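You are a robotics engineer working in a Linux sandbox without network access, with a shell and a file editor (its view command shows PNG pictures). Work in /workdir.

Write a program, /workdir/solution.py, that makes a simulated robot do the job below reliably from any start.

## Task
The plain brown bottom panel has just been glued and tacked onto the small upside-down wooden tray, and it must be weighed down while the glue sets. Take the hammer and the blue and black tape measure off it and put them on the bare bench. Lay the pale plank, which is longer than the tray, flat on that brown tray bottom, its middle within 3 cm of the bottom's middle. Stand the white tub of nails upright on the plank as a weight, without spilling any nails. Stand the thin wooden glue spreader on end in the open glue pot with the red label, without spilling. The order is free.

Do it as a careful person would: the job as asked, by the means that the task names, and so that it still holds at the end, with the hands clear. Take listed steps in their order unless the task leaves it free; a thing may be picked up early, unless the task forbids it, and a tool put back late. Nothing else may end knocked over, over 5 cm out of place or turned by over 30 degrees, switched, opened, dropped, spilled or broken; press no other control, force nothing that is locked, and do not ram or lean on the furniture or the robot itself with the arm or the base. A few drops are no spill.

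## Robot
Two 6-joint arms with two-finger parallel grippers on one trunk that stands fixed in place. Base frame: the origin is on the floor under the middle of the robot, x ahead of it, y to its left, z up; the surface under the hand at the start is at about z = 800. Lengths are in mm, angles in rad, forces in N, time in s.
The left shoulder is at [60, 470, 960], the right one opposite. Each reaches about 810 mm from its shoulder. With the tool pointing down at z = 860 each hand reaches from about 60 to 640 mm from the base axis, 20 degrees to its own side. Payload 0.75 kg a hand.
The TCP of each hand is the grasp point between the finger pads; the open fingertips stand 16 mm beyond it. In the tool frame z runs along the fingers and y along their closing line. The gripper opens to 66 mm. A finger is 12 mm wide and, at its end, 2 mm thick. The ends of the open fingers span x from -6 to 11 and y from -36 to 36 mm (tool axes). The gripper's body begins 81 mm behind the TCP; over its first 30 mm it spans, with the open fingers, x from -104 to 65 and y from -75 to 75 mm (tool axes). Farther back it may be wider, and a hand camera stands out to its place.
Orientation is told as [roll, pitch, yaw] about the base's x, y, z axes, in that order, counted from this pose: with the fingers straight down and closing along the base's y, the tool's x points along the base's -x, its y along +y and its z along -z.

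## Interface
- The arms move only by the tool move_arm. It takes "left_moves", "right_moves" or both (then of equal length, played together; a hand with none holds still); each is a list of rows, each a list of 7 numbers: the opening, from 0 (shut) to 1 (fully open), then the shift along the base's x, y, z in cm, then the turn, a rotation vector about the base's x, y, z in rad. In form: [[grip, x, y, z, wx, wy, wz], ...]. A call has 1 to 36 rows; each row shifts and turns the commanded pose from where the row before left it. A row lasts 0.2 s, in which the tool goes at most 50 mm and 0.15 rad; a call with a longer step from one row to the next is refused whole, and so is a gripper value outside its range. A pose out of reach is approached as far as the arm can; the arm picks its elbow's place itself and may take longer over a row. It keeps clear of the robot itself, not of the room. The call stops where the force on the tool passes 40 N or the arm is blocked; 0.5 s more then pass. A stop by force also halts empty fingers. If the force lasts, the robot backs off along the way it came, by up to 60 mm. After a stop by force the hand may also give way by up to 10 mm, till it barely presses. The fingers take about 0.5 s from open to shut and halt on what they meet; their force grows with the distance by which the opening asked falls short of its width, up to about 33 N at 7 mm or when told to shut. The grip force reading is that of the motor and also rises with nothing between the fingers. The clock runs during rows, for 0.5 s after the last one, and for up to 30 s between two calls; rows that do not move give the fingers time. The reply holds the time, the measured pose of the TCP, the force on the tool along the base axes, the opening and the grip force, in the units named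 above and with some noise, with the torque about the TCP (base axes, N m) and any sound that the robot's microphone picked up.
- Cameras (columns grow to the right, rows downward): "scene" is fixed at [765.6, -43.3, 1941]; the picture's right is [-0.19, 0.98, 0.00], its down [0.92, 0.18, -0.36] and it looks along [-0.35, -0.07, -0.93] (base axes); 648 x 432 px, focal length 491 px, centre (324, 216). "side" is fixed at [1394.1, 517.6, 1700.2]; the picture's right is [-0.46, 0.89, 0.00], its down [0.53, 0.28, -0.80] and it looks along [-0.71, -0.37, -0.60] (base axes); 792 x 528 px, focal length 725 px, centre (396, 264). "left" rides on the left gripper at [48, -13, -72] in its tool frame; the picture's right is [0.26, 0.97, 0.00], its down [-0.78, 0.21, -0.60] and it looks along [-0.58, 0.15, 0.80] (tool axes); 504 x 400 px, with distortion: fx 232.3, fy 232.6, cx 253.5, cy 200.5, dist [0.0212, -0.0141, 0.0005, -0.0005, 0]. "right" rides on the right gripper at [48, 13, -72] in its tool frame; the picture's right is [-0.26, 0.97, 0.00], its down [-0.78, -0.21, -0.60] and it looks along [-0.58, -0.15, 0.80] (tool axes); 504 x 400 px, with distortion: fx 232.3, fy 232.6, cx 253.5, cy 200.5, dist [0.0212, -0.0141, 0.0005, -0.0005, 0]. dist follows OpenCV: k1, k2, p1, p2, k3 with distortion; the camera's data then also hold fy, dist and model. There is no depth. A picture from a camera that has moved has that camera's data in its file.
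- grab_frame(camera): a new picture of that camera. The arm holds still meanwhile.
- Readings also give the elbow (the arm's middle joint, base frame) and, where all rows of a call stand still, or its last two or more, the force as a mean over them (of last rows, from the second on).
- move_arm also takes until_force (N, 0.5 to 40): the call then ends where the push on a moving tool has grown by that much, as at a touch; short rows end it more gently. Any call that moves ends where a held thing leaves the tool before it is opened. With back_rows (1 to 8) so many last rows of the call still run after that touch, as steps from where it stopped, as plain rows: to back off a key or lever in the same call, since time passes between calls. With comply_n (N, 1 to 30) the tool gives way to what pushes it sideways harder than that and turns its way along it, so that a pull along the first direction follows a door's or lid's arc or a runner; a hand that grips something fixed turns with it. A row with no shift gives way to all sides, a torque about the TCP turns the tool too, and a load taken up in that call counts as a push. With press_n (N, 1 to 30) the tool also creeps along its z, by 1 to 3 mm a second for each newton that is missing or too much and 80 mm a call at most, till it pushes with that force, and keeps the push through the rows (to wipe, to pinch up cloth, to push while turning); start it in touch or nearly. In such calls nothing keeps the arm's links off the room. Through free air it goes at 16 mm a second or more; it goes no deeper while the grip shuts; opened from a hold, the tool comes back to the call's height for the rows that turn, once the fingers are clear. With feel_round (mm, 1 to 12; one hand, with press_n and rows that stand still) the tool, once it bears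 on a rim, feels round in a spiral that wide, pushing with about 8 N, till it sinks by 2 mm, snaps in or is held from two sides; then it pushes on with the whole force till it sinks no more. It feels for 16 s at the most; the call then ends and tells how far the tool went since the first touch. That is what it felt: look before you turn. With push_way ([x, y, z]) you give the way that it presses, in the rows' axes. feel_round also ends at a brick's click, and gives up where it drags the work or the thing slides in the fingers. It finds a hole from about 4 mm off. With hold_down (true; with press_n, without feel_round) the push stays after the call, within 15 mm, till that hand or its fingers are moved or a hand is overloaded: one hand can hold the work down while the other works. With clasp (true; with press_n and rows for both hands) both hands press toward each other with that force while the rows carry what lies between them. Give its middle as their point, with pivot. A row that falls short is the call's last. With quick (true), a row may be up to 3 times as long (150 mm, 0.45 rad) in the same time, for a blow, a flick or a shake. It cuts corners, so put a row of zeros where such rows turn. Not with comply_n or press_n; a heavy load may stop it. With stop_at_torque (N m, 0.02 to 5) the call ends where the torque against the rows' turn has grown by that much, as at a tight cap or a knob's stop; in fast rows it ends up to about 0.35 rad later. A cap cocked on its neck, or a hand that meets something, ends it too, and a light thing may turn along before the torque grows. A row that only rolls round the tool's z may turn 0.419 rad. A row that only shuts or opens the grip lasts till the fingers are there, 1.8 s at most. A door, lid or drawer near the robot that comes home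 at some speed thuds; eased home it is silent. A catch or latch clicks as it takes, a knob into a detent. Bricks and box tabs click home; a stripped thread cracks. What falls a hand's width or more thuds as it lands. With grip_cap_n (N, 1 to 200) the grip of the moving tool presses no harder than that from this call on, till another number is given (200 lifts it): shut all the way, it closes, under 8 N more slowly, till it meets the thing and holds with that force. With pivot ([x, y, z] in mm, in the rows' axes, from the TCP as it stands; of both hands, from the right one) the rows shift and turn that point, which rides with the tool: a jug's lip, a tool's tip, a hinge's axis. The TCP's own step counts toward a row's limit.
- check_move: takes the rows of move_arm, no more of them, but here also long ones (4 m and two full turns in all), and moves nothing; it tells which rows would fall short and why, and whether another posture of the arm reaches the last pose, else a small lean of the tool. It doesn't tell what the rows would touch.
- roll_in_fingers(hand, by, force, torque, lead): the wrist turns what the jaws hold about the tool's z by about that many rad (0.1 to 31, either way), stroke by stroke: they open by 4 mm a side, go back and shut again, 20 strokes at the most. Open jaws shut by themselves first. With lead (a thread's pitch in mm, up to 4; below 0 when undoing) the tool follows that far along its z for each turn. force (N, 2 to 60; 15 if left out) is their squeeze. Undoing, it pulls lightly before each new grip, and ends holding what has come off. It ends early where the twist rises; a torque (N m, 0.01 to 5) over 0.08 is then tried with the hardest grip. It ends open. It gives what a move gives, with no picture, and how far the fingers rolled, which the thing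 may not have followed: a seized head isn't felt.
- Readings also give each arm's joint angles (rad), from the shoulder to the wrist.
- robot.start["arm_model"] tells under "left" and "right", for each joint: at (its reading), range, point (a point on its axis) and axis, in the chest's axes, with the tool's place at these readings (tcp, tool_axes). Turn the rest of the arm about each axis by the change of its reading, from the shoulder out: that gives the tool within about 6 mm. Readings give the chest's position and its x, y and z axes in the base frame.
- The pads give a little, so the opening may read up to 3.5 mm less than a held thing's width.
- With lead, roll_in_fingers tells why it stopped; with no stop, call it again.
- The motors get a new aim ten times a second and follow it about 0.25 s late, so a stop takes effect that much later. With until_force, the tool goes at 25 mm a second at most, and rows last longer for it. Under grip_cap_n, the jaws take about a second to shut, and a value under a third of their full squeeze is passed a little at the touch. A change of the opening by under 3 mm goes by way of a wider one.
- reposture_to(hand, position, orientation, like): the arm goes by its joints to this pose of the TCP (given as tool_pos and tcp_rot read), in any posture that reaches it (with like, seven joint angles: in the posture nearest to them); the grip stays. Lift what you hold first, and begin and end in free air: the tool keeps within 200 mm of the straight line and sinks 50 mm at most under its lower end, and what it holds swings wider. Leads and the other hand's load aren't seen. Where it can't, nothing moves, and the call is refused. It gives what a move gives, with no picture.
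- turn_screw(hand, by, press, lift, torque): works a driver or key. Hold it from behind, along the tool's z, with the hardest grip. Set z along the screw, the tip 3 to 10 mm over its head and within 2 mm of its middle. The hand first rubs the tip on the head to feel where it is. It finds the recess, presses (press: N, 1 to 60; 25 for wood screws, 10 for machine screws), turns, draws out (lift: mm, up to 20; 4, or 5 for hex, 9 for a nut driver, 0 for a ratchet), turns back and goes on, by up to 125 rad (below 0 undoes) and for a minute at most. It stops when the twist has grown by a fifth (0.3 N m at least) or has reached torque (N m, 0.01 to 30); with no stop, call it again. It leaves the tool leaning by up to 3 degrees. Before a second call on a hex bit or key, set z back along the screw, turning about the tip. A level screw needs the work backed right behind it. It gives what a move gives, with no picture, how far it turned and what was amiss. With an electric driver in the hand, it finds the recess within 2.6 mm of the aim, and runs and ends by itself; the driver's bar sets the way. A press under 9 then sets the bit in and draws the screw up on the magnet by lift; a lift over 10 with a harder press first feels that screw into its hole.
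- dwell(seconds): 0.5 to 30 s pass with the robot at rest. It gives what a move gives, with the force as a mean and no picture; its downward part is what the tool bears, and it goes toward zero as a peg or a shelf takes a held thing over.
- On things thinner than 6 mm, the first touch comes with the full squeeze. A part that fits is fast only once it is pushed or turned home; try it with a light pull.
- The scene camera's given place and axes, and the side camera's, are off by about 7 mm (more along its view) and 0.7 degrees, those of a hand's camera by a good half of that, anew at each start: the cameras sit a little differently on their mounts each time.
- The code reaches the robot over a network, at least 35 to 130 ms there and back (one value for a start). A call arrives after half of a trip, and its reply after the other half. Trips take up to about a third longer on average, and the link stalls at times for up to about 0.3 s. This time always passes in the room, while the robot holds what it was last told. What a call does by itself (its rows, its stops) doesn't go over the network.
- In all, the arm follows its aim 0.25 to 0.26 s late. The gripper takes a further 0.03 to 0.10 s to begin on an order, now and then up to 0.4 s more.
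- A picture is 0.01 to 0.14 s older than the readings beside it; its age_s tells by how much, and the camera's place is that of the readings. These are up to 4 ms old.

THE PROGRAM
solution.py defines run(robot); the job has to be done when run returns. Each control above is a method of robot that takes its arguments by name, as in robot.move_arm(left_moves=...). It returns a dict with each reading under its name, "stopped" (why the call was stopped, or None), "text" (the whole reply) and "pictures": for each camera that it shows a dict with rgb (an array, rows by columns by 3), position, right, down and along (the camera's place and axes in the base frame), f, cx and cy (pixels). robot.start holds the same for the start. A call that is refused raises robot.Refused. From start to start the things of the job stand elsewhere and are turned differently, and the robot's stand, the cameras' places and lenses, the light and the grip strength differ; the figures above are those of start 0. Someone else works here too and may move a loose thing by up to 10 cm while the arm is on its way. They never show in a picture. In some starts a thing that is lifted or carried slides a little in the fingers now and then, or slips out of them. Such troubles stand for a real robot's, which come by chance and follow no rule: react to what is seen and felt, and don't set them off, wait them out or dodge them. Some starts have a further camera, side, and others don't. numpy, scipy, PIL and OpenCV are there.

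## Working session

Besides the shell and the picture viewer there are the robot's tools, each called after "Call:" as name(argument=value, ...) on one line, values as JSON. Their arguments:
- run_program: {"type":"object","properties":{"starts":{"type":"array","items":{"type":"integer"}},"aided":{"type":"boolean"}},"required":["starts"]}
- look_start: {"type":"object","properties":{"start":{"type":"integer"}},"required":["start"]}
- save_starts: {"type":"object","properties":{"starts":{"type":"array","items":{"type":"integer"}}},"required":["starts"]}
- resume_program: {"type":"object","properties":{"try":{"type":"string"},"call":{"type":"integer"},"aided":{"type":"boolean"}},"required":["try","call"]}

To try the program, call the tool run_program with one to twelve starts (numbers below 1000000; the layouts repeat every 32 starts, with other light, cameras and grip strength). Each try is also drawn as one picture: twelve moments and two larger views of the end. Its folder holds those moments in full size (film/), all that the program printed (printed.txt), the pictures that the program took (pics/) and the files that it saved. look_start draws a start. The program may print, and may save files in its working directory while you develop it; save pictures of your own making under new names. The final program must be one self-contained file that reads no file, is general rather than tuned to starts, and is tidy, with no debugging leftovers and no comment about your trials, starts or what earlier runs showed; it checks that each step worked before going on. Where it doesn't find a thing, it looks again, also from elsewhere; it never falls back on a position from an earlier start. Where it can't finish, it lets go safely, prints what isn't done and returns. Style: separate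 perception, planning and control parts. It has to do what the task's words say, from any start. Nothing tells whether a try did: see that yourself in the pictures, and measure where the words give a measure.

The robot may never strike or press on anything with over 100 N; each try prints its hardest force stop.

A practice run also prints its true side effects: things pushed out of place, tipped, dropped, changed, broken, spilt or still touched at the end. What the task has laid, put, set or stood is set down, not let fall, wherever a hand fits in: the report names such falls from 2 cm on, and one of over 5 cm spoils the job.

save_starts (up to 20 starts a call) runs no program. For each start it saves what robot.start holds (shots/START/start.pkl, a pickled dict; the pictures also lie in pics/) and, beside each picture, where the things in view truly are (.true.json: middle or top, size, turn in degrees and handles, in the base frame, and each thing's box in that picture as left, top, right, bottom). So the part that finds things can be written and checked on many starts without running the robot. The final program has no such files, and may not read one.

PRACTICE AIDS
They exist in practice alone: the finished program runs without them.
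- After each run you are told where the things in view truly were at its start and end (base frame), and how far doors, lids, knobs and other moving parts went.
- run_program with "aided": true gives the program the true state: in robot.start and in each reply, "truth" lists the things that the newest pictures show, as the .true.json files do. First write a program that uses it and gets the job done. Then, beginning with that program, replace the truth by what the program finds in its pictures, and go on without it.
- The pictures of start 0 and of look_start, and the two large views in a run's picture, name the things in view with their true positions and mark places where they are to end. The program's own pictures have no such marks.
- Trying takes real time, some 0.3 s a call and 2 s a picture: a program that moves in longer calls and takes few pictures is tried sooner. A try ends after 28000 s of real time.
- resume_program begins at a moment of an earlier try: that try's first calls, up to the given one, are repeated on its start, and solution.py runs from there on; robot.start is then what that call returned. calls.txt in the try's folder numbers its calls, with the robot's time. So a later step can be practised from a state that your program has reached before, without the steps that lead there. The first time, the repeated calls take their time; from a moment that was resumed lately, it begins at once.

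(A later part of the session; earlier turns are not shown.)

```bash
cd /workdir && ls -la . src tools runs && wc -l src/* && cat src/a_geom.py src/b_shapes.py
```

```text
.:
total 112
drwxr-xr-x   9 agent agent  4096 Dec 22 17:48 .
drwxr-xr-x  22 root  root   4096 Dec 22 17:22 ..
drwxr-xr-x   2 agent agent  4096 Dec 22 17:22 pics
drwxr-xr-x  16 agent agent  4096 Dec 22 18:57 runs
drwxr-xr-x 102 agent agent  4096 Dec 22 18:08 shots
-rw-r--r--   1 agent agent 74148 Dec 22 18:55 solution.py
drwxr-xr-x   2 agent agent  4096 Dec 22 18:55 src
drwxr-xr-x   3 agent agent  4096 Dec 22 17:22 start0
drwxr-xr-x   2 agent agent  4096 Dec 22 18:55 tools
drwxr-xr-x   2 agent agent  4096 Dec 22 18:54 view

runs:
total 64
drwxr-xr-x 16 agent agent 4096 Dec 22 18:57 .
drwxr-xr-x  9 agent agent 4096 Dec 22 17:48 ..
drwxr-xr-x  4 agent agent 4096 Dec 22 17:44 003_start2
drwxr-xr-x  4 agent agent 4096 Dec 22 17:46 004_start2
drwxr-xr-x  4 agent agent 4096 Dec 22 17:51 005_start0
drwxr-xr-x  4 agent agent 4096 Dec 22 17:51 005_start3
drwxr-xr-x  4 agent agent 4096 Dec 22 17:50 005_start6
drwxr-xr-x  4 agent agent 4096 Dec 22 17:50 005_start9
drwxr-xr-x  4 agent agent 4096 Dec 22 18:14 009_start10
drwxr-xr-x  4 agent agent 4096 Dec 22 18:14 009_start17
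drwxr-xr-x  4 agent agent 4096 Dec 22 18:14 009_start22
drwxr-xr-x  4 agent agent 4096 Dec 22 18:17 010_start17
drwxr-xr-x  4 agent agent 4096 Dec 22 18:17 010_start22
drwxr-xr-x  4 agent agent 4096 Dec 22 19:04 011_start10
drwxr-xr-x  4 agent agent 4096 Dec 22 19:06 011_start2
drwxr-xr-x  4 agent agent 4096 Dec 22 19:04 011_start3

src:
total 100
drwxr-xr-x 2 agent agent  4096 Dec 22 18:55 .
drwxr-xr-x 9 agent agent  4096 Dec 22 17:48 ..
-rw-r--r-- 1 agent agent  6707 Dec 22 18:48 a_geom.py
-rw-r--r-- 1 agent agent  6096 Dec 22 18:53 b_shapes.py
-rw-r--r-- 1 agent agent 14042 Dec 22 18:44 c_view.py
-rw-r--r-- 1 agent agent  5888 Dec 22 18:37 d_hand_view.py
-rw-r--r-- 1 agent agent  4926 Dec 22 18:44 e_world.py
-rw-r--r-- 1 agent agent  5456 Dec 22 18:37 f_arm.py
-rw-r--r-- 1 agent agent 16602 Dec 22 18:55 g_plan.py
-rw-r--r-- 1 agent agent  7514 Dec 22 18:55 h_control.py
-rw-r--r-- 1 agent agent  3655 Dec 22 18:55 i_job.py
-rw-r--r-- 1 agent agent  3440 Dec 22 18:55 z_debug.py

tools:
total 92
drwxr-xr-x 2 agent agent 4096 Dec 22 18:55 .
drwxr-xr-x 9 agent agent 4096 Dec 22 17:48 ..
-rw-r--r-- 1 agent agent  352 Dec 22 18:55 build.py
-rw-r--r-- 1 agent agent 1044 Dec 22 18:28 crops.py
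-rw-r--r-- 1 agent agent  681 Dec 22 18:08 data.py
-rw-r--r-- 1 agent agent 2544 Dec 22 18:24 det0.py
-rw-r--r-- 1 agent agent  774 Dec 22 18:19 feat0.py
-rw-r--r-- 1 agent agent 1195 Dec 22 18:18 fing.py
-rw-r--r-- 1 agent agent 3048 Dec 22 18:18 fing2.py
-rw-r--r-- 1 agent agent 3846 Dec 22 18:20 fing3.py
-rw-r--r-- 1 agent agent 2313 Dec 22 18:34 gp1.py
-rw-r--r-- 1 agent agent  884 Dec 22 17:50 lag.py
-rw-r--r-- 1 agent agent  442 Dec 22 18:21 meas.py
-rw-r--r-- 1 agent agent 1250 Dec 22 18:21 meas2.py
-rw-r--r-- 1 agent agent  776 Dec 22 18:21 meas3.py
-rw-r--r-- 1 agent agent  624 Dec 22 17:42 mont.py
-rw-r--r-- 1 agent agent 3075 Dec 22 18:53 plan0.py
-rw-r--r-- 1 agent agent 4280 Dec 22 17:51 reg0.py
-rw-r--r-- 1 agent agent 2283 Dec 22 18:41 reg1.py
-rw-r--r-- 1 agent agent 1146 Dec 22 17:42 summ.py
-rw-r--r-- 1 agent agent  674 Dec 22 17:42 summ2.py
-rw-r--r-- 1 agent agent 1849 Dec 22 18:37 world0.py
  170 src/a_geom.py
  124 src/b_shapes.py
  259 src/c_view.py
  105 src/d_hand_view.py
   96 src/e_world.py
  102 src/f_arm.py
  333 src/g_plan.py
  176 src/h_control.py
   96 src/i_job.py
   90 src/z_debug.py
 1551 total
"""Weigh down a freshly glued tray bottom, and stand the glue spreader in its pot.

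The hammer and the tape measure go from the tray to the bare bench, the plank onto the tray,
the nail tub onto the plank and the spreader into the glue pot.

Perception   finds each thing by its colours and fits its outline. All places are given in the
             frame of the scene camera's picture of the bench; the hand cameras are tied into
             that frame by the bench's own texture, which also shows where a hand truly is.
Planning     chooses the arm, the grasp, the place and clear paths from shape models.
Control      moves the soft arms in closed loop, and checks every grasp and every setting down.
Job          looks at the bench, does the next open step, and looks again.

Lengths are in mm and angles in rad; a pose is a 4 x 4 matrix.
"""
from functools import partial
from itertools import islice, product
from typing import Callable, NamedTuple

import cv2
import numpy as np
from scipy import fft
from scipy.optimize import least_squares
from scipy.spatial import ConvexHull
from scipy.spatial.transform import Rotation

# ======================================================================================
# Geometry
# ======================================================================================

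X, Y, Z = np.eye(3)
TOOL_DOWN = np.diag([-1.0, 1.0, -1.0])
BENCH = 800.0
STEP_SCALE = np.array([1, 1, 1, 0.004, 0.004, 0.004])


def turn(vector):
    """Rotation matrices of one or many rotation vectors."""
    vector = np.asarray(vector, float)
    return Rotation.from_rotvec(vector.reshape(-1, 3)).as_matrix().reshape(*vector.shape, 3)


def about(axis, angle):
    return turn(np.multiply.outer(angle, axis))


def frame(rotation=np.eye(3), origin=(0.0, 0.0, 0.0)):
    """One or many poses from rotations and origins."""
    rotation, origin = np.asarray(rotation), np.asarray(origin)
    pose = np.zeros((*np.broadcast_shapes(rotation.shape[:-2], origin.shape[:-1]), 4, 4))
    pose[..., :3, :3], pose[..., :3, 3], pose[..., 3, 3] = rotation, origin, 1
    return pose


def shift(vector):
    return frame(origin=vector)


def inverse(pose):
    rotation = np.swapaxes(pose[..., :3, :3], -1, -2)
    return frame(rotation, -(rotation @ pose[..., :3, 3:])[..., 0])


def apply(pose, points):
    """A list of points, carried by one pose or by each of many."""
    return np.asarray(points, float) @ np.swapaxes(pose[..., :3, :3], -1, -2) + pose[..., None, :3, 3]


def difference(start, end):
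    """The shift and the turn, in base axes, that lead from one pose to another."""
    rotation = end[..., :3, :3] @ np.swapaxes(start[..., :3, :3], -1, -2)
    vector = Rotation.from_matrix(rotation.reshape(-1, 3, 3)).as_rotvec().reshape(rotation.shape[:-1])
    return np.concatenate([end[..., :3, 3] - start[..., :3, 3], vector], -1)


def moved(pose, step):
    """A pose shifted, and turned about its own origin, in base axes."""
    step = np.asarray(step, float)
    return frame(turn(step[..., 3:]) @ pose[..., :3, :3], pose[..., :3, 3] + step[..., :3])


def blend(start, end, count):
    """Poses along the straight way from start to end, both included."""
    return moved(start, np.outer(np.linspace(0, 1, count), difference(start, end)))


def heading(pose):
    return np.arctan2(pose[..., 1, 0], pose[..., 0, 0])


def wrapped(angle, period=2 * np.pi):
    return (angle + period / 2) % period - period / 2


def length(vectors):
    return np.linalg.norm(vectors, axis=-1)


def ramp(values, zero, one):
    return np.clip((values - zero) / (one - zero), 0, 1)


def box(x, y, z):
    return np.array(list(product(x, y, z)), float)


def circle(radius, height, count=36):
    angles = np.linspace(0, 2 * np.pi, count, endpoint=False)
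    return np.c_[radius * np.cos(angles), radius * np.sin(angles), np.full(count, float(height))]


def rectangle(half_x, half_y, height):
    return np.array([(half_x * i, half_y * j, height) for i, j in ((1, 1), (-1, 1), (-1, -1), (1, -1))], float)


def patch(x, y, height, step=4.0):
    """Points that cover a level rectangle."""
    x, y = (np.linspace(low, high, int(round((high - low) / step)) + 1) for low, high in (x, y))
    return box(x, y, [height])


def band(half_x, half_y, height, width):
    """Points that cover a level strip round a rectangle."""
    points = patch((-half_x - width, half_x + width), (-half_y - width, half_y + width), height)
    return points[(np.abs(points[:, 0]) >= half_x) | (np.abs(points[:, 1]) >= half_y)]


def ring(inner, outer, height):
    points = patch((-outer, outer), (-outer, outer), height, 3.0)
    radius = length(points[:, :2])
    return points[(radius >= inner) & (radius <= outer)]


class Solid:
    """A convex body."""

    def __init__(self, corners, planes=None):
        self.corners = np.asarray(corners, float)
        self.planes = np.unique(ConvexHull(corners).equations.round(4), axis=0) if planes is None else planes
        self.low, self.high = self.corners.min(0), self.corners.max(0)

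    def at(self, pose):
        return Solid(apply(pose, self.corners), self.planes @ inverse(pose))

    def distance(self, points):
        """About how far points lie outside the body; below zero inside it."""
        points = np.asarray(points, float)
        result = length(np.maximum(np.maximum(self.low - points, points - self.high), 0))
        near = result < 40
        faces = (points[near] @ self.planes[:, :3].T + self.planes[:, 3]).max(-1)
        result[near] = np.where(result[near] > 0, np.maximum(faces, result[near]), faces)
        return result

    def hides(self, points, eye, margin):
        """Whether the body, grown by the margin, stands between each point and the eye."""
        depth = points @ self.planes[:, :3].T + self.planes[:, 3] - margin
        slope = (eye - points) @ self.planes[:, :3].T
        crossing = -depth / np.where(np.abs(slope) < 1e-9, 1e-9, slope)
        enters = np.where(slope < 0, crossing, 0).max(1)
        leaves = np.where(slope >= 0, crossing, 1).min(1)
        return np.maximum(enters, 0) < np.minimum(leaves, 1)

    def skin(self, step):
        """Points spread along the body's edges and over its faces."""
        points = []
        for triangle in self.corners[ConvexHull(self.corners).simplices]:
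            count = int(length(triangle - np.roll(triangle, 1, 0)).max() / step * 2) + 1
            weights = [(i, j, count - i - j) for i in range(count + 1) for j in range(count + 1 - i)]
            points.append(np.array(weights) @ triangle / count)
        points = np.concatenate([self.corners, *points])
        return points[np.unique(np.round(points / step), axis=0, return_index=True)[1]]
from a_geom import *


# ======================================================================================
# Models of the things and of the gripper
# ======================================================================================

class Shape:
    """A kind of thing as it rests. Its origin lies in its foot, x runs along it and z up.

    bodies    convex parts
    marks     (look, points, weight): how level parts of it and of its surroundings look
    period    the turn about z after which it looks the same; 0 if it is round
    rims      closed lines that show as edges from above
    labels    marks on its sides
    """

    def __init__(self, name, bodies, marks, period, rims=(), labels=()):
        self.name, self.marks, self.period, self.rims, self.labels = name, marks, period, rims, labels
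        self.bodies = [Solid(corners) for corners in bodies]
        self.corners = np.concatenate(bodies)
        self.skin = np.concatenate([body.skin(16) for body in self.bodies])
        self.middle = (self.corners.min(0) + self.corners.max(0)) / 2
        self.height = self.corners[:, 2].max()
        self.radius = length(self.corners[:, :2]).max()


class Thing:
    """A shape in a pose."""

    def __init__(self, shape, pose):
        self.shape, self.pose = shape, pose
        self.name = shape.name
        self.place = pose[:3, 3]
        self.bodies = [body.at(pose) for body in shape.bodies]
        self.top = max(body.high[2] for body in self.bodies)

    def covers(self, points, margin=0.0):
        """Whether points lie over or under the thing's bounding rectangle."""
        local = apply(inverse(self.pose), points)[..., :2]
        corners = self.shape.corners[:, :2]
        return ((local > corners.min(0) - margin) & (local < corners.max(0) + margin)).all(-1)


def extruded(outline, axis, low, high):
    return np.concatenate([np.insert(np.array(outline, float), axis, end, axis=1) for end in (low, high)])


def hammer_shape(side):
    head = [(-10.5, -40), (10.5, -40), (10.5, 22), (1.5, 56), (-1.5, 56), (-10.5, 22)]
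    handle = [(-13.5, 7), (-8, 1), (8, 1), (13.5, 7), (13.5, 16), (8, 22), (-8, 22), (-13.5, 16)]
    mirror = np.array([1, side, 1])
    return Shape('hammer', [extruded(head, 2, 1, 22) * mirror, extruded(handle, 0, 11, 208)], [
        ('steel', patch((-6, 6), (-34, 34), 22) * mirror, 0.7),
        ('steel', patch((20, 200), (-9, 9), 22), -0.6),
        ('steel', patch((-32, -22), (-34, 34), 12), -0.6),
        ('brown', patch((160, 202), (-8, 8), 22), 0.3)], 2 * np.pi)


TAPE_OUTLINE = [(-34, 0), (34, 0)] + [(34 * np.cos(a), 33 + 34 * np.sin(a)) for a in np.linspace(0, np.pi, 11)]
TUB_RIM, TUB_WALL, TUB_SLOPE = 72.0, 67.5, 0.22
POT_FLOOR = 5.0
SPREADER_TIP = np.array([103.5, 0, 4.5])

TRAY = Shape('tray', [box((-118.5, 118.5), (-75.5, 75.5), (0, 52))], [
    ('brown', patch((-112, 112), (-69, 69), 52), 1.2),
    ('brown', band(136, 93, 26, 12), -1.8)], np.pi, [rectangle(118.5, 75.5, 52)])
PLANK = Shape('plank', [box((-171.5, 171.5), (-27, 27), (0, 20))], [
    ('pale', patch((-166, 166), (-21, 21), 20), 1.0),
    ('pale', band(177, 33, 20, 8), -1.0)], np.pi, [rectangle(171.5, 27, 20)])
HAMMERS = [hammer_shape(1), hammer_shape(-1)]
TAPE = Shape('tape measure', [extruded(TAPE_OUTLINE, 1, -17, 17)], [
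    ('black', patch((-28, 28), (-12, 12), 45), 0.9),
    ('blue', patch((-28, 28), (-18, 18), 45), 0.5),
    ('black', band(44, 34, 33, 8), -1.0)], np.pi)
TAPE_ON_SIDE = Shape('tape measure', [extruded(np.array(TAPE_OUTLINE) - (0, 33), 2, 0, 34)], [
    ('black', ring(0, 32, 34), 0.7),
    ('blue', ring(14, 26, 34), 0.4),
    ('black', ring(52, 60, 17), -1.0)], 2 * np.pi)
TUB = Shape('nail tub', [np.r_[circle(55, 0), circle(TUB_RIM, 51), circle(TUB_RIM, 54)]], [
    ('grey', ring(0, 68, 54), 0.7),
    ('rough', ring(0, 32, 22), 0.3),
    ('grey', ring(82, 92, 54), -0.8)], 0, [circle(TUB_RIM, 53)])
POT = Shape('glue pot', [np.r_[circle(34.5, 0), circle(35.5, 116)]], [
    ('grey', ring(0, 30, 116), 0.6),
    ('line', circle(34.5, 116, 72), 1.2),
    ('line', ring(39, 44, 116), -0.6),
    ('line', ring(0, 30, 116), -0.6),
    ('rough', ring(0, 18, 116), -0.3)], 0, [circle(35, 116)],
    [('red', np.concatenate([circle(37.5, height) for height in range(20, 100, 8)]), 0.5)])
SPREADER = Shape('glue spreader', [extruded(
    [(-103.5, -7), (58, -8.5), (80, -9), (103.5, -3), (103.5, 3), (80, 9), (58, 8.5), (-103.5, 7)], 2, 1, 8)], [
    ('ridge', patch((-96, 96), (-3, 3), 7, 3), 1.0),
    ('ridge', patch((-96, 96), (11, 17), 4, 3), -0.5),
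    ('ridge', patch((-96, 96), (-17, -11), 4, 3), -0.5),
    ('whiter', patch((66, 96), (-3, 3), 8, 3), 0.7),
    ('whiter', patch((-96, 40), (-3, 3), 8, 3), -0.7),
    ('black', band(104, 8, 0, 10), -1.5),
    ('odd', band(114, 20, 0, 12), -1.2)], 2 * np.pi)
SHAPES = {'tray': [TRAY], 'plank': [PLANK], 'nail tub': [TUB], 'tape measure': [TAPE, TAPE_ON_SIDE],
          'hammer': HAMMERS, 'glue pot': [POT], 'glue spreader': [SPREADER]}

FULL_OPENING = 66.0
FINGERTIPS = np.array([3.4, 0, 16])
FINGER = Solid(np.r_[box((-1.5, 8.3), (0, 2.1), [16]), box((-20, 19), (5, 25), [-36])])
FINGER_ROOT = Solid(np.r_[box((-20, 19), (5, 25), [-36]), box((-24, 31), (3, 25), (-44, -58)),
                          box((-22, 22), (3, 24), [-81])])
PALM = [Solid(box((-28, 35), (-75, 75), (-105, -81))), Solid(box((-30, 30), (-30, 30), (-200, -105))),
        Solid(box((35, 65), (-28, 28), (-100, -66))), Solid(box((-106, -30), (-24, 24), (-140, -90)))]


def finger_bodies(opening):
    """The two fingers in the tool's frame."""
    sides = [frame(np.diag([1.0, side, 1.0]), side * opening / 2 * Y) for side in (1, -1)]
    return [body.at(side) for side in sides for body in (FINGER, FINGER_ROOT)]


FINGER_SKIN = np.r_[FINGER.skin(7), FINGER_ROOT.skin(14)]
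PALM_SKIN = np.concatenate([body.skin(20) for body in PALM])
FURNITURE = [Solid(box((200, 1700), (-1300, 1300), (700, BENCH))), Solid(box((-200, 203), (-640, 640), (700, 835)))]


def finger_skin(opening):
    return np.concatenate([(FINGER_SKIN + opening / 2 * Y) * (1, side, 1) for side in (1, -1)])
```

```bash
cd /workdir && cat src/c_view.py src/d_hand_view.py
```

```text
from b_shapes import *


# ======================================================================================
# Perception
# ======================================================================================

def sample(image, pixels):
    """Interpolated values of an image at an array of pixels."""
    flat = np.asarray(pixels, np.float32).reshape(-1, 2)
    grid = np.zeros((len(flat) // 1024 + 1, 1024, 2), np.float32)
    grid.reshape(-1, 2)[:len(flat)] = flat
    values = cv2.remap(image, grid, None, cv2.INTER_LINEAR, borderMode=cv2.BORDER_REPLICATE)
    return values.reshape(-1, *image.shape[2:])[:len(flat)].reshape(*pixels.shape[:-1], *image.shape[2:])


def smooth(image, sigma, weights=None):
    if weights is None:
        return cv2.GaussianBlur(image, (0, 0), sigma)
    weights = weights.astype(np.float32).reshape(*weights.shape, *[1] * (image.ndim - 2))
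    return smooth(image * weights, sigma) / (smooth(weights, sigma).reshape(weights.shape) + 1e-4)


def level_grid(low, high, step, height=BENCH):
    x, y = np.meshgrid(np.arange(low[0], high[0], step), np.arange(low[1], high[1], step), indexing='ij')
    return np.stack([x, y, np.full(x.shape, height)], -1).astype(float)


class View:
    """A picture with its camera, and what the picture's colours look like beside the bench's."""

    def __init__(self, picture):
        self.rgb = np.array(picture['rgb'])[..., :3]
        self.size = np.array(self.rgb.shape[1::-1])
        axes = np.array([picture['right'], picture['down'], picture['along']], float).T
        self.pose = frame(Rotation.from_matrix(axes).as_matrix(), picture['position'])
        self.focal = np.array([picture['f'], picture.get('fy', picture['f'])], float)
        self.centre = np.array([picture['cx'], picture['cy']], float) - 0.5
        self.distortion = np.array(picture.get('dist', np.zeros(5)), float)
        self._blockers = []
        red, green, blue = np.moveaxis(np.log(self.rgb.astype(np.float32) + 10), -1, 0)
        self.tones = np.stack([(red + green + blue) / 3, red - green, (red + green) / 2 - blue], -1)
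        self._looks, self._gradients = None, {}

    @property
    def eye(self):
        return self.pose[:3, 3]

    def project(self, points, pose=None):
        """The pixels of points; those beside or behind the camera fall far outside."""
        pose = self.pose if pose is None else pose
        local = (points - pose[:3, 3]) @ pose[:3, :3]
        depth = np.maximum(local[..., 2], 1e-3)
        x, y = np.clip(local[..., 0] / depth, -30, 30), np.clip(local[..., 1] / depth, -30, 30)
        if self.distortion.any():
            k1, k2, p1, p2, k3 = self.distortion
            square = np.minimum(x * x + y * y, 2.5)
            gain = 1 + square * (k1 + square * (k2 + square * k3))
            x, y = (x * gain + 2 * p1 * x * y + p2 * (square + 2 * x * x),
                    y * gain + 2 * p2 * x * y + p1 * (square + 2 * y * y))
        return np.stack([x, y], -1) * self.focal + self.centre

    def frames(self, pixels, margin=2):
        return ((pixels >= margin) & (pixels <= self.size - 1 - margin)).all(-1)

    def block(self, bodies, margin):
        """Note parts of the robot that stand in the picture; they keep their place before the camera."""
        self._blockers += [(body.at(inverse(self.pose)), margin) for body in bodies]

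    def sees(self, points, bodies=()):
        """Whether points are in the picture and hidden neither by the robot nor by these bodies."""
        seen = self.frames(self.project(points))
        local = apply(inverse(self.pose), points)
        for body, margin in self._blockers:
            seen[seen] = ~body.hides(local[seen], np.zeros(3), margin)
        for body in bodies:
            seen[seen] = ~body.hides(points[seen], self.eye, 1.5)
        return seen

    def uncovered(self, bodies, margin):
        """The mask of the pixels that show neither the robot nor these bodies."""
        mask = np.ones(self.size[::-1], np.uint8)
        for body, extra in self._blockers + [(body.at(inverse(self.pose)), 0) for body in bodies]:
            corners = (body.corners[:, None] + (margin + extra) * np.r_[np.eye(3), -np.eye(3)]).reshape(-1, 3)
            pixels = self.project(corners[corners[:, 2] > 3], np.eye(4))
            if len(pixels) > 2:
                cv2.fillConvexPoly(mask, cv2.convexHull(pixels.astype(np.int32)), 0)
        return mask.astype(np.float32)

    def bench_pixels(self):
        """Pixels that most likely show the bench."""
        pixels = self.project(level_grid((320, -900), (1100, 900), 6).reshape(-1, 3))
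        pixels = pixels[self.frames(pixels)]
        pixels = pixels[sample(self.tones, pixels)[:, 0] > np.log(85)]
        return pixels if len(pixels) > 200 else level_grid((0, 0), self.size, 8)[..., :2].reshape(-1, 2)

    @property
    def looks(self):
        """For each look that the shapes name, an image of how much each pixel has it."""
        if self._looks is None:
            bench = self.bench_pixels()
            tones = smooth(self.tones, 0.6) - np.median(sample(self.tones, bench), 0).astype(np.float32)
            plain = (np.abs(smooth(tones, 1.5)) < (0.3, 0.04, 0.11)).all(-1)
            small = cv2.resize(np.dstack([tones * plain[..., None], plain]).astype(np.float32), None,
                               fx=0.125, fy=0.125, interpolation=cv2.INTER_AREA)
            small = cv2.resize(smooth(small, 5), tuple(self.size))
            light, red, yellow = np.moveaxis(tones - small[..., :3] / (small[..., 3:] + 0.02), -1, 0)
            grain = smooth(np.abs(self.tones[..., 0] - smooth(self.tones[..., 0], 1.2)), 1.2)
            grain /= np.median(sample(grain, bench))
            oddness = np.abs(smooth(np.dstack([light / 0.3, red / 0.045, yellow / 0.13]), 1.2)).max(-1)
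            self._looks = {
                'brown': ramp(red, 0.015, 0.045) * ramp(yellow, -0.08, -0.02),
                'pale': ramp(light, 0.06, 0.18) * ramp(grain, 2.5, 1.2),
                'red': ramp(smooth(red, 1.5), 0.04, 0.14),
                'grey': ramp(yellow, -0.04, -0.13) * ramp(light, -1.1, -0.8),
                'steel': ramp(yellow, -0.14, -0.26) * ramp(light, -0.15, -0.3) * ramp(red, -0.16, -0.1),
                'black': np.maximum(ramp(light, -0.35, -0.6), ramp(yellow, -0.35, -0.5)),
                'blue': ramp(yellow, -0.42, -0.6),
                'rough': ramp(grain, 1.3, 2.4),
                'ridge': ramp(light, -0.2, 0.2),
                'whiter': ramp(yellow, 0.0, -0.14) * ramp(light, -0.1, 0.05),
                'odd': ramp(oddness, 0.6, 1.0),
                'flat': ramp(smooth(grain, 2.5), 0.55, 0.35),
                'line': ramp(smooth(light - cv2.morphologyEx(light, cv2.MORPH_OPEN, np.ones((5, 5))), 0.6), 0.03, 0.16)}
        return self._looks

    def gradients(self, sigma):
        """The gradients of the three tones, in units of what the bench's speckle gives."""
        if sigma not in self._gradients:
            tones = smooth(self.tones, sigma)
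            both = np.stack([cv2.Sobel(tones, cv2.CV_32F, 1, 0), cv2.Sobel(tones, cv2.CV_32F, 0, 1)])
            bench = self.bench_pixels()
            speckle = np.median(np.abs(np.r_[sample(both[0], bench), sample(both[1], bench)]), 0)
            self._gradients[sigma] = (both / (speckle * (1.0, 1.5, 1.2) + 1e-4)).astype(np.float32)
        return self._gradients[sigma]


class Outline:
    """The edges of a thing that one view should show, in short runs of points."""

    RUN = 5

    def __init__(self, view, thing, bodies):
        self.view = view
        shape = thing.shape
        loops = [(rim, []) for rim in shape.rims]
        for body, placed in zip(shape.bodies, thing.bodies):
            pixels = view.project(placed.corners).astype(np.float32)
            rays = placed.corners - view.eye
            if (rays @ view.pose[:3, 2] < 5).any():
                across = np.linalg.svd(rays.mean(0)[None])[2]
                pixels = (rays @ across[1:].T / np.maximum(np.abs(rays @ across[0]), 1)[:, None]).astype(np.float32)
            others = [other for other in thing.bodies if other is not placed]
            loops.append((body.corners[cv2.convexHull(pixels, returnPoints=False)[:, 0]], others))
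        runs = [self._runs(loop, thing.pose, list(bodies) + others) for loop, others in loops]
        self.points, self.normals = (np.concatenate(part) for part in zip(*runs))

    def _runs(self, loop, pose, bodies):
        loop = np.r_[loop, loop[:1]]
        along = np.r_[0, np.cumsum(length(np.diff(loop, axis=0)))]
        stations = np.arange(0, along[-1], 0.5)
        points = np.stack([np.interp(stations, along, loop[:, axis]) for axis in range(3)], -1)
        pixels = self.view.project(apply(pose, points))
        steps = np.roll(pixels, -1, 0) - pixels
        chosen = np.unique(np.cumsum(np.minimum(length(steps), 3)) // 2.5, return_index=True)[1]
        chosen = chosen[:len(chosen) // self.RUN * self.RUN]
        normals = steps[chosen, ::-1] * (1, -1) / (length(steps[chosen])[:, None] + 1e-9)
        seen = self.view.sees(apply(pose, points[chosen]), bodies).reshape(-1, self.RUN).all(1)
        return points[chosen].reshape(-1, self.RUN, 3)[seen], normals.reshape(-1, self.RUN, 2)[seen]

    def __len__(self):
        return len(self.points)

    def support(self, poses, sigma):
        """For each pose, how clearly the picture shows these edges there, from 0 to 1."""
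        pixels = self.view.project(apply(poses, self.points.reshape(-1, 3)))
        normals = self.normals.reshape(-1, 2, 1).astype(np.float32)
        across = sum(sample(image, pixels) * normals[:, axis] for axis, image in enumerate(self.view.gradients(sigma)))
        strength = length(across.reshape(len(poses), -1, self.RUN, 3).mean(2))
        return (strength / (strength + 5)).mean(1)


def fit(views, thing, bodies, spread, pivot=None, stiffness=0.0):
    """Move a thing till its outline lies best on the edges in the views.

    spread gives the range of the search along and about the axes of the pivot. Returns the
    thing and how well the edges support it, or 0 if too little of it can be seen.
    """
    random = np.random.default_rng(0)
    spread = np.array(spread, float)
    pivot = thing.pose if pivot is None else pivot
    relative = inverse(pivot) @ thing.pose
    best, scatter, support = np.zeros(6), np.diag(spread ** 2), 0.0
    for stage, sigma in enumerate((2.0, 2.0, 1.0, 1.0, 1.0, 1.0)):
        if stage % 2 == 0:
            outlines = [outline for outline in (Outline(view, thing, bodies) for view in views) if len(outline) > 2]
            if sum(map(len, outlines)) < 4:
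                return thing, 0.0
            weights = np.sqrt([len(outline) for outline in outlines])
        count = 25 * np.count_nonzero(spread) * (3 if stage == 0 else 1)
        steps = np.r_[best[None], random.multivariate_normal(best, scatter, count)]
        poses = pivot @ frame(turn(steps[:, 3:]), steps[:, :3]) @ relative
        supports = np.average([outline.support(poses, sigma) for outline in outlines], 0, weights)
        order = np.argsort(stiffness * ((steps / (spread + 1e-9)) ** 2).sum(1) - supports)[:10]
        best, support = steps[order[0]], supports[order[0]]
        scatter = (steps[order] - best).T @ (steps[order] - best) / 12 + np.diag((0.03 * spread) ** 2)
        thing = Thing(thing.shape, poses[order[0]])
    return thing, support


def fit_resting(views, thing, bodies, reach=3.0):
    """Fit a thing that lies on a level surface."""
    swing = 1.3 * reach / max(thing.shape.radius, 50) if thing.shape.period else 0
    return fit(views, thing, bodies, (reach, reach, 0, 0, 0, swing), thing.pose @ shift(thing.shape.middle), 0.001)


def likeness(view, thing, bodies):
    """How well the colours at a thing's place agree with its marks; None if they are hidden."""
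    total = 0.0
    marks = [(*mark, []) for mark in thing.shape.marks] + [(*mark, thing.bodies) for mark in thing.shape.labels]
    for look, points, weight, own in marks:
        points = apply(thing.pose, points)
        seen = view.sees(points, bodies + own)
        if seen.mean() > 0.15:
            total += weight * sample(view.looks[look], view.project(points[seen])).mean()
        elif weight > 0.5:
            return None
    return total


def candidates(view, shape, foot, low, high, count):
    """The poses within a region of the bench at which a shape's marks match the picture best."""
    step = 2.5 if shape is SPREADER else 3.0
    half = int(max(length(points[:, :2]).max() for _, points, _ in shape.marks) / step) + 2
    grid = level_grid(np.array(low) - half * step, np.array(high) + half * step, step, foot)
    size = [cv2.getOptimalDFTSize(n) for n in grid.shape[:2]]
    uncovered = view.uncovered([], 0)
    spectra = []
    for look, points, _ in shape.marks:
        pixels = view.project(grid + points[:, 2].mean() * Z)
        spectra.append(fft.rfft2(sample(view.looks[look] * uncovered, pixels) * view.frames(pixels), size))
    best, best_yaw = np.full(grid.shape[:2], -np.inf), np.zeros(grid.shape[:2])
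    for yaw in np.arange(0, shape.period or 1e-3, min(7.5 / shape.radius, 0.15)):
        total = 0
        for spectrum, (_, points, weight) in zip(spectra, shape.marks):
            kernel = np.zeros(size, np.float32)
            cells = np.round(points @ about(Z, yaw).T / -step).astype(int)
            np.add.at(kernel, (cells[:, 0], cells[:, 1]), weight / len(points))
            total = total + spectrum * fft.rfft2(kernel)
        score = fft.irfft2(total, size)[:grid.shape[0], :grid.shape[1]]
        best_yaw[score > best] = yaw
        best = np.maximum(best, score)
    best, best_yaw, grid = (array[half:-half, half:-half] for array in (best, best_yaw, grid))
    poses = []
    while len(poses) < count and best.max() > 0.15:
        cell = np.unravel_index(best.argmax(), best.shape)
        poses.append(frame(about(Z, best_yaw[cell]), grid[cell]))
        best[length(grid - grid[cell]) < 25] = -np.inf
    return poses
from c_view import *


class BenchMap:
    """The bench's speckle as the scene camera shows it, laid out flat."""

    STEP = 1.5
    GRID = level_grid((100, -1000), (1200, 1000), STEP)

    def __init__(self, view, bodies):
        self.speckle, self.valid = self.flatten(view, self.GRID, bodies)

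    @staticmethod
    def flatten(view, grid, bodies):
        lit = cv2.erode((smooth(view.rgb.max(2), 1.5) > 75).astype(np.uint8), np.ones((7, 7)))
        pixels = view.project(grid)
        valid = view.frames(pixels) & (sample(lit * view.uncovered(bodies, 6), pixels) > 0.99)
        light = sample(view.tones[..., 0], pixels)
        return np.tanh((smooth(light, 1.0, valid) - smooth(light, 4.5, valid)) / 0.1) * valid, valid

    def matches(self, view, bodies, half, reach):
        """Bench points as the view takes them to lie, and where the map has them."""
        corner = np.clip(((view.eye[:2] - 450 - self.GRID[0, 0, :2]) / self.STEP).astype(int), 0, None)
        window = np.s_[corner[0]:corner[0] + 600, corner[1]:corner[1] + 600]
        grid, known = self.GRID[window], self.speckle[window]
        speckle, valid = self.flatten(view, grid, bodies)
        sharp = length(grid - view.eye) ** 2 < 3.6 * view.focal[0] * (view.eye[2] - BENCH)
        usable = cv2.blur((valid & sharp & self.valid[window]).astype(np.float32), (2 * half + 1,) * 2) > 0.85
        seen, mapped, far = [], [], half + reach
        for i, j in product(range(far, len(grid) - far, half), range(far, grid.shape[1] - far, half)):
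            if not usable[i, j]:
                continue
            score = cv2.matchTemplate(known[i - far:i + far + 1, j - far:j + far + 1],
                                      speckle[i - half:i + half + 1, j - half:j + half + 1], cv2.TM_CCOEFF_NORMED)
            a, b = np.unravel_index(score.argmax(), score.shape)
            if score[a, b] > 0.35 and 0 < a < 2 * reach and 0 < b < 2 * reach:
                before, after = score[[a - 1, a], [b, b - 1]], score[[a + 1, a], [b, b + 1]]
                peak = np.array([a, b]) + (after - before) / (2 * (2 * score[a, b] - after - before) + 1e-9)
                seen.append(grid[i, j])
                mapped.append(grid[i, j, :2] + self.STEP * (peak - reach))
        return np.reshape(seen, (-1, 3)), np.reshape(mapped, (-1, 2))

    def locate(self, view, bodies, reach):
        """Set a hand camera's pose by the speckle, sought within a reach.

        Returns the covariance of that pose, or None if the picture does not match the map.
        """
        assumed = view.pose
        for half, cells in ((13, int(reach / self.STEP)), (12, 5), (10, 3)):
            seen, mapped = self.matches(view, bodies, half, cells)
            if len(seen) >= 8:
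                agree = cv2.findHomography(seen[:, :2], mapped, cv2.RANSAC, 2.5)[1].ravel() > 0
            if len(seen) < 8 or agree.sum() < max(8, 0.15 * len(seen)):
                view.pose = assumed
                return None
            rays, mapped = (seen[agree] - view.eye) @ view.pose[:3, :3], mapped[agree]

            def misses(step):
                pose = moved(assumed, step)
                ways = rays @ pose[:3, :3].T
                hits = pose[:2, 3] + ways[:, :2] * ((BENCH - pose[2, 3]) / ways[:, 2:])
                return np.r_[(hits - mapped).ravel(), step / STEP_SCALE / 25]

            result = least_squares(misses, difference(assumed, view.pose), loss='cauchy', f_scale=0.8,
                                   x_scale=STEP_SCALE)
            view.pose = moved(assumed, result.x)
        if (np.abs(result.fun[:-6]) < 0.8).sum() < max(30, len(seen)):
            view.pose = assumed
            return None
        return np.linalg.inv(result.jac.T @ result.jac)


def finger_edges(opening):
    """Points on the fingers' edges as the hand's camera sees them: each with the edge's way and a point inside."""
    edges = [((8.3, 2.1, 15.8), (18.75, 24.8, -36), 0.04, 0.6, 14), ((-1.5, 0, 15.8), (-19.9, 5.05, -36), 0.04, 0.85, 16),
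             ((8.3, 0, 15.8), (-1.5, 0, 15.8), 0.25, 0.75, 5)]
    rows = []
    for side, (start, end, first, last, count) in product((1, -1), edges):
        start, end, inside = ((np.array(point) + opening / 2 * Y) * (1, side, 1) for point in (start, end, (2, 3, 0)))
        rows += [(start + share * (end - start), end - start, inside) for share in np.linspace(first, last, count)]
    return np.moveaxis(np.array(rows), 1, 0)


def locate_mount(view, mount, opening):
    """The camera's true pose on the gripper, from the dark fingers in its picture; None if they are unclear."""
    points, ways, inside = finger_edges(opening)
    brightness = view.rgb.max(2).astype(np.float32)
    spread, step = np.array([3, 3, 4, 0.005, 0.005, 0.005]), np.zeros(6)
    for reach in (30, 15, 6, 4):
        pixels, ahead, within = (view.project(p, moved(mount, step)) for p in (points, points + ways / 100, inside))
        normals = (ahead - pixels)[:, ::-1] * (1, -1)
        normals *= (np.sign(((pixels - within) * normals).sum(1)) / length(normals))[:, None]
        offsets = np.arange(-reach, reach + 0.01, 0.25)
        profiles = sample(brightness, pixels[:, None] + offsets[:, None] * normals[:, None])
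        dark = np.pad(profiles, ((0, 0), (6, 0)), 'edge')[:, :-14] < 95
        rises = (profiles[:, 8:] - profiles[:, :-8]) * dark * np.exp(-0.5 * (offsets[4:-4] / reach) ** 2)
        found = (rises.max(1) > 25) & view.frames(pixels)
        edges = pixels + offsets[4:-4][rises.argmax(1), None] * normals

        def misses(step):
            return np.r_[((view.project(points, moved(mount, step)) - edges) * normals).sum(1)[found], step / spread]

        result = least_squares(misses, step, loss='soft_l1', f_scale=reach / 6, x_scale=spread)
        step = result.x
    return moved(mount, step) if (np.abs(result.fun[:-6]) < 1).sum() > 0.75 * len(points) else None
```

```bash
cd /workdir && cat src/e_world.py src/f_arm.py
```

```text
from d_hand_view import *


class World:
    """Where the things of the job are, and where the bench is bare."""

    REGION = np.array([(200, -750), (850, 750)])
    RESTS_ON = {'tape measure': ['tray'], 'hammer': ['tray'], 'plank': ['tray'], 'nail tub': ['plank', 'tray']}
    LEAST_SCORE = {'tray': 0.7, 'plank': 0.9, 'nail tub': 1.0, 'tape measure': 0.95, 'hammer': 0.82,
                   'glue pot': 0.8, 'glue spreader': 0.8}
    ROOM_GRID = level_grid((150, -950), (950, 950), 5)

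    def __init__(self):
        self.things = {}
        self.map = self._room = None

    def bodies(self, *but):
        return [body for name, thing in self.things.items() if name not in but for body in thing.bodies]

    def support(self, thing):
        """The thing that another rests on; None for the bench."""
        for name in self.RESTS_ON.get(thing.name, []):
            if name in self.things and abs(self.things[name].top - thing.place[2]) < 8:
                return self.things[name]
        return None

    def room(self, points):
        """How far points are from the nearest spot that is not bare bench."""
        return sample(self._room, (points[..., :2] - self.ROOM_GRID[0, 0, :2])[..., ::-1] / 5)

    def chart(self, scene):
        """Map the bench's speckle and its bare parts from a picture of the scene camera."""
        self.map = BenchMap(scene, self.bodies())
        pixels = scene.project(self.ROOM_GRID)
        foreign = np.maximum(scene.looks['odd'], scene.looks['flat'])
        bare = (smooth(sample(foreign, pixels), 0.8) < 0.5) & scene.frames(pixels)
        bare &= sample(scene.uncovered(self.bodies(), 0), pixels) > 0.5
        self._room = 5 * cv2.distanceTransform(bare.astype(np.uint8), cv2.DIST_L2, 5)

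    def track(self, names, views, thorough=False):
        """Follow known things to where the views show them. Returns those that should show and do not."""
        lost = []
        for name in (name for name in SHAPES if name in names and name in self.things):
            thing, score = self._rate(self.things[name], views)
            if score is None:
                continue
            if thorough or score < self.LEAST_SCORE[name] + 0.1:
                nearby = thing.place[:2] + np.array([[-130], [130]])
                other = self._search(name, views, views, nearby, score + 0.08)
                if other:
                    thing, score = other, np.inf
            if score > self.LEAST_SCORE[name] - 0.2:
                self.things[name] = thing
            else:
                lost.append(name)
        return lost

    def find(self, names, views):
        """Seek things all over the bench: in the first view, and then in the others."""
        for name in (name for name in SHAPES if name in names):
            self.things.pop(name, None)
            thing = self._search(name, views[:1], views, self.REGION) or self._search(name, views[1:], views, self.REGION)
            if thing:
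                self.things[name] = thing

    def _rate(self, thing, views):
        """Fit a thing and score it; the score is None if too little of it shows."""
        others = [body for body in self.bodies(thing.name) if body.high[2] > thing.place[2] + 3]
        thing, edges = fit_resting(views, thing, others)
        colours = [value for value in (likeness(view, thing, others) for view in views) if value is not None]
        return thing, edges + max(colours) / 2 if edges and colours else None

    def _search(self, name, sources, views, region, least=0.0):
        best, best_score = None, max(least, self.LEAST_SCORE[name])
        supports = [self.things[other] for other in self.RESTS_ON.get(name, []) if other in self.things]
        for view, shape, support in product(sources, SHAPES[name], [None] + supports):
            low, high = region
            if support:
                low = np.maximum(low, support.bodies[0].low[:2] - shape.radius / 2)
                high = np.minimum(high, support.bodies[0].high[:2] + shape.radius / 2)
            if (high - low < 6).any():
                continue
            for pose in candidates(view, shape, support.top if support else BENCH, low, high, 4):
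                thing, score = self._rate(Thing(shape, pose), views)
                if (score or 0) > best_score and self._possible(thing, support):
                    best, best_score = thing, score
        return best

    def _possible(self, thing, support):
        """Whether a thing is borne by its support and runs through none of the things found before it."""
        earlier = list(SHAPES)[:list(SHAPES).index(thing.name)]
        skin = apply(thing.pose, thing.shape.skin)
        if any(body.distance(skin).min() < -7 for name in earlier if name in self.things
               for body in self.things[name].bodies):
            return False
        return support is None or support.covers(apply(thing.pose, [thing.shape.middle]), 10)[0]
from e_world import *


# ======================================================================================
# Planning
# ======================================================================================

class Arm:
    """Kinematics of one arm in its elbow-up posture, and what has been learnt of its readings' error."""

    UPPER, FOREARM, HAND, ELBOW_OFFSET = 305.9, 300.0, 200.0, 0.196
    EASY_STRETCH, FULL_STRETCH = 550.0, 592.0

    def __init__(self, start, side):
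        model = start['arm_model'][side]
        chest = frame(np.array(start['chest axes']).T, start['chest position'])
        self.side = side
        self.shoulder = apply(chest, model['point'])[1]
        self.limits = np.delete(model['range'], 2, 0)
        self.limits[4, 0] = 0.2
        count = len(self._causes(np.zeros(6)))
        self._amounts, self._doubt = np.zeros(count), np.eye(count)

    def joints(self, poses):
        """The joint angles for tool poses."""
        x, y, z = np.moveaxis(self._wrist(poses), -1, 0)
        cosine = (x * x + y * y + z * z - self.UPPER ** 2 - self.FOREARM ** 2) / (2 * self.UPPER * self.FOREARM)
        bend = np.arccos(np.clip(cosine, -1, 1))
        upper = np.arctan2(np.hypot(x, y), z) - np.arctan2(np.sin(bend), self.UPPER / self.FOREARM + np.cos(bend))
        waist = np.arctan2(y, x)
        wrist = about(Y, -upper - bend) @ about(Z, -waist) @ poses[..., :3, :3]
        return np.stack([waist, upper - self.ELBOW_OFFSET, bend + self.ELBOW_OFFSET,
                         np.arctan2(wrist[..., 1, 2], wrist[..., 0, 2]), np.arccos(np.clip(wrist[..., 2, 2], -1, 1)),
                         np.arctan2(wrist[..., 2, 1], -wrist[..., 2, 0])], -1)

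    def _wrist(self, poses):
        return poses[..., :3, 3] - self.HAND * poses[..., :3, 2] - self.shoulder

    def links(self, joints):
        """The tool's pose, and for every joint a point on its axis and that axis."""
        waist, shoulder, elbow, twist, bend, roll = np.moveaxis(joints, -1, 0)
        plane = about(Z, waist)
        forearm = plane @ about(Y, shoulder + elbow)
        hand = forearm @ about(Z, twist) @ about(Y, bend)
        elbow_place = self.shoulder + self.UPPER * (plane @ about(Y, shoulder + self.ELBOW_OFFSET))[..., 2]
        wrist_place = elbow_place + self.FOREARM * forearm[..., 2]
        points = np.broadcast_arrays(self.shoulder, self.shoulder, elbow_place, *[wrist_place] * 3)
        axes = plane[..., 2], plane[..., 1], plane[..., 1], forearm[..., 2], hand[..., 1], hand[..., 2]
        tool = frame(hand @ about(Z, roll), wrist_place + self.HAND * hand[..., 2])
        return tool, np.stack(points, -2), np.stack(axes, -2)

    def strain(self, poses):
        """A cost for holding the tool in each pose: 0 well within reach, infinite beyond it."""
        readings = moved(poses, -self._error(poses))
        joints, wrist = self.joints(readings), self._wrist(readings)
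        tightness = np.stack([ramp(length(wrist), self.EASY_STRETCH, self.FULL_STRETCH),
                              ramp(np.minimum(joints - self.limits[:, 0], self.limits[:, 1] - joints).min(-1), 0.4, 0.12),
                              ramp(length(wrist[..., :2]), 190, 110), ramp(length(wrist), 240, 170)])
        return np.where(tightness.max(0) < 1, 2 * (tightness ** 2).sum(0), np.inf)

    def _causes(self, joints):
        """The error of the tool's pose that a usual amount of each of its causes gives."""
        tool, points, axes = self.links(joints)
        place, middle = tool[..., None, :3, 3], np.array([450, 0, BENCH])
        tool_axes = np.swapaxes(tool[..., :3, :3], -1, -2)
        base_axes = np.broadcast_to(np.eye(3), tool_axes.shape)

        def shifted(ways):
            return np.concatenate([ways, 0 * ways], -1)

        def turned(axes, points):
            return np.concatenate([np.cross(axes, place - points), axes], -1)

        map_error = 12 * shifted(base_axes), 0.005 * turned(base_axes, middle), 0.007 * shifted(place - middle)
        joint_zeros = 0.025 * turned(axes, points)
        sag = (0.003 * turned(axes, points) * length((place - points)[..., :2])[..., None] / 400)[..., 1:3, :]
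        mount_error = shifted(tool_axes), 0.003 * turned(tool_axes, place)
        return np.concatenate([*map_error, joint_zeros, sag, *mount_error], -2)

    def learn(self, reading, true, covariance):
        """Take in where the tool truly was at a reading, by a Kalman filter."""
        causes = self._causes(self.joints(reading))
        self._doubt += 0.002 * np.eye(len(causes))
        total = causes.T @ self._doubt @ causes + covariance + np.diag((0.5 * STEP_SCALE) ** 2)
        gain = self._doubt @ causes @ np.linalg.inv(total)
        self._amounts += gain @ (difference(reading, true) - self._amounts @ causes)
        self._doubt -= gain @ total @ gain.T

    def doubt(self, reading):
        """How far, in mm, the bench may lie from where the hand's camera expects it."""
        causes = self._causes(self.joints(reading))
        return length(np.sqrt(np.diag(causes.T @ self._doubt @ causes)) / STEP_SCALE)

    def _error(self, readings):
        return self._amounts @ self._causes(self.joints(readings))

    def true(self, readings):
        return moved(readings, self._error(readings))

    def reading(self, poses):
        """What the tool's pose will read when it truly is at these poses."""
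        return moved(poses, -self._error(moved(poses, -self._error(poses))))
```

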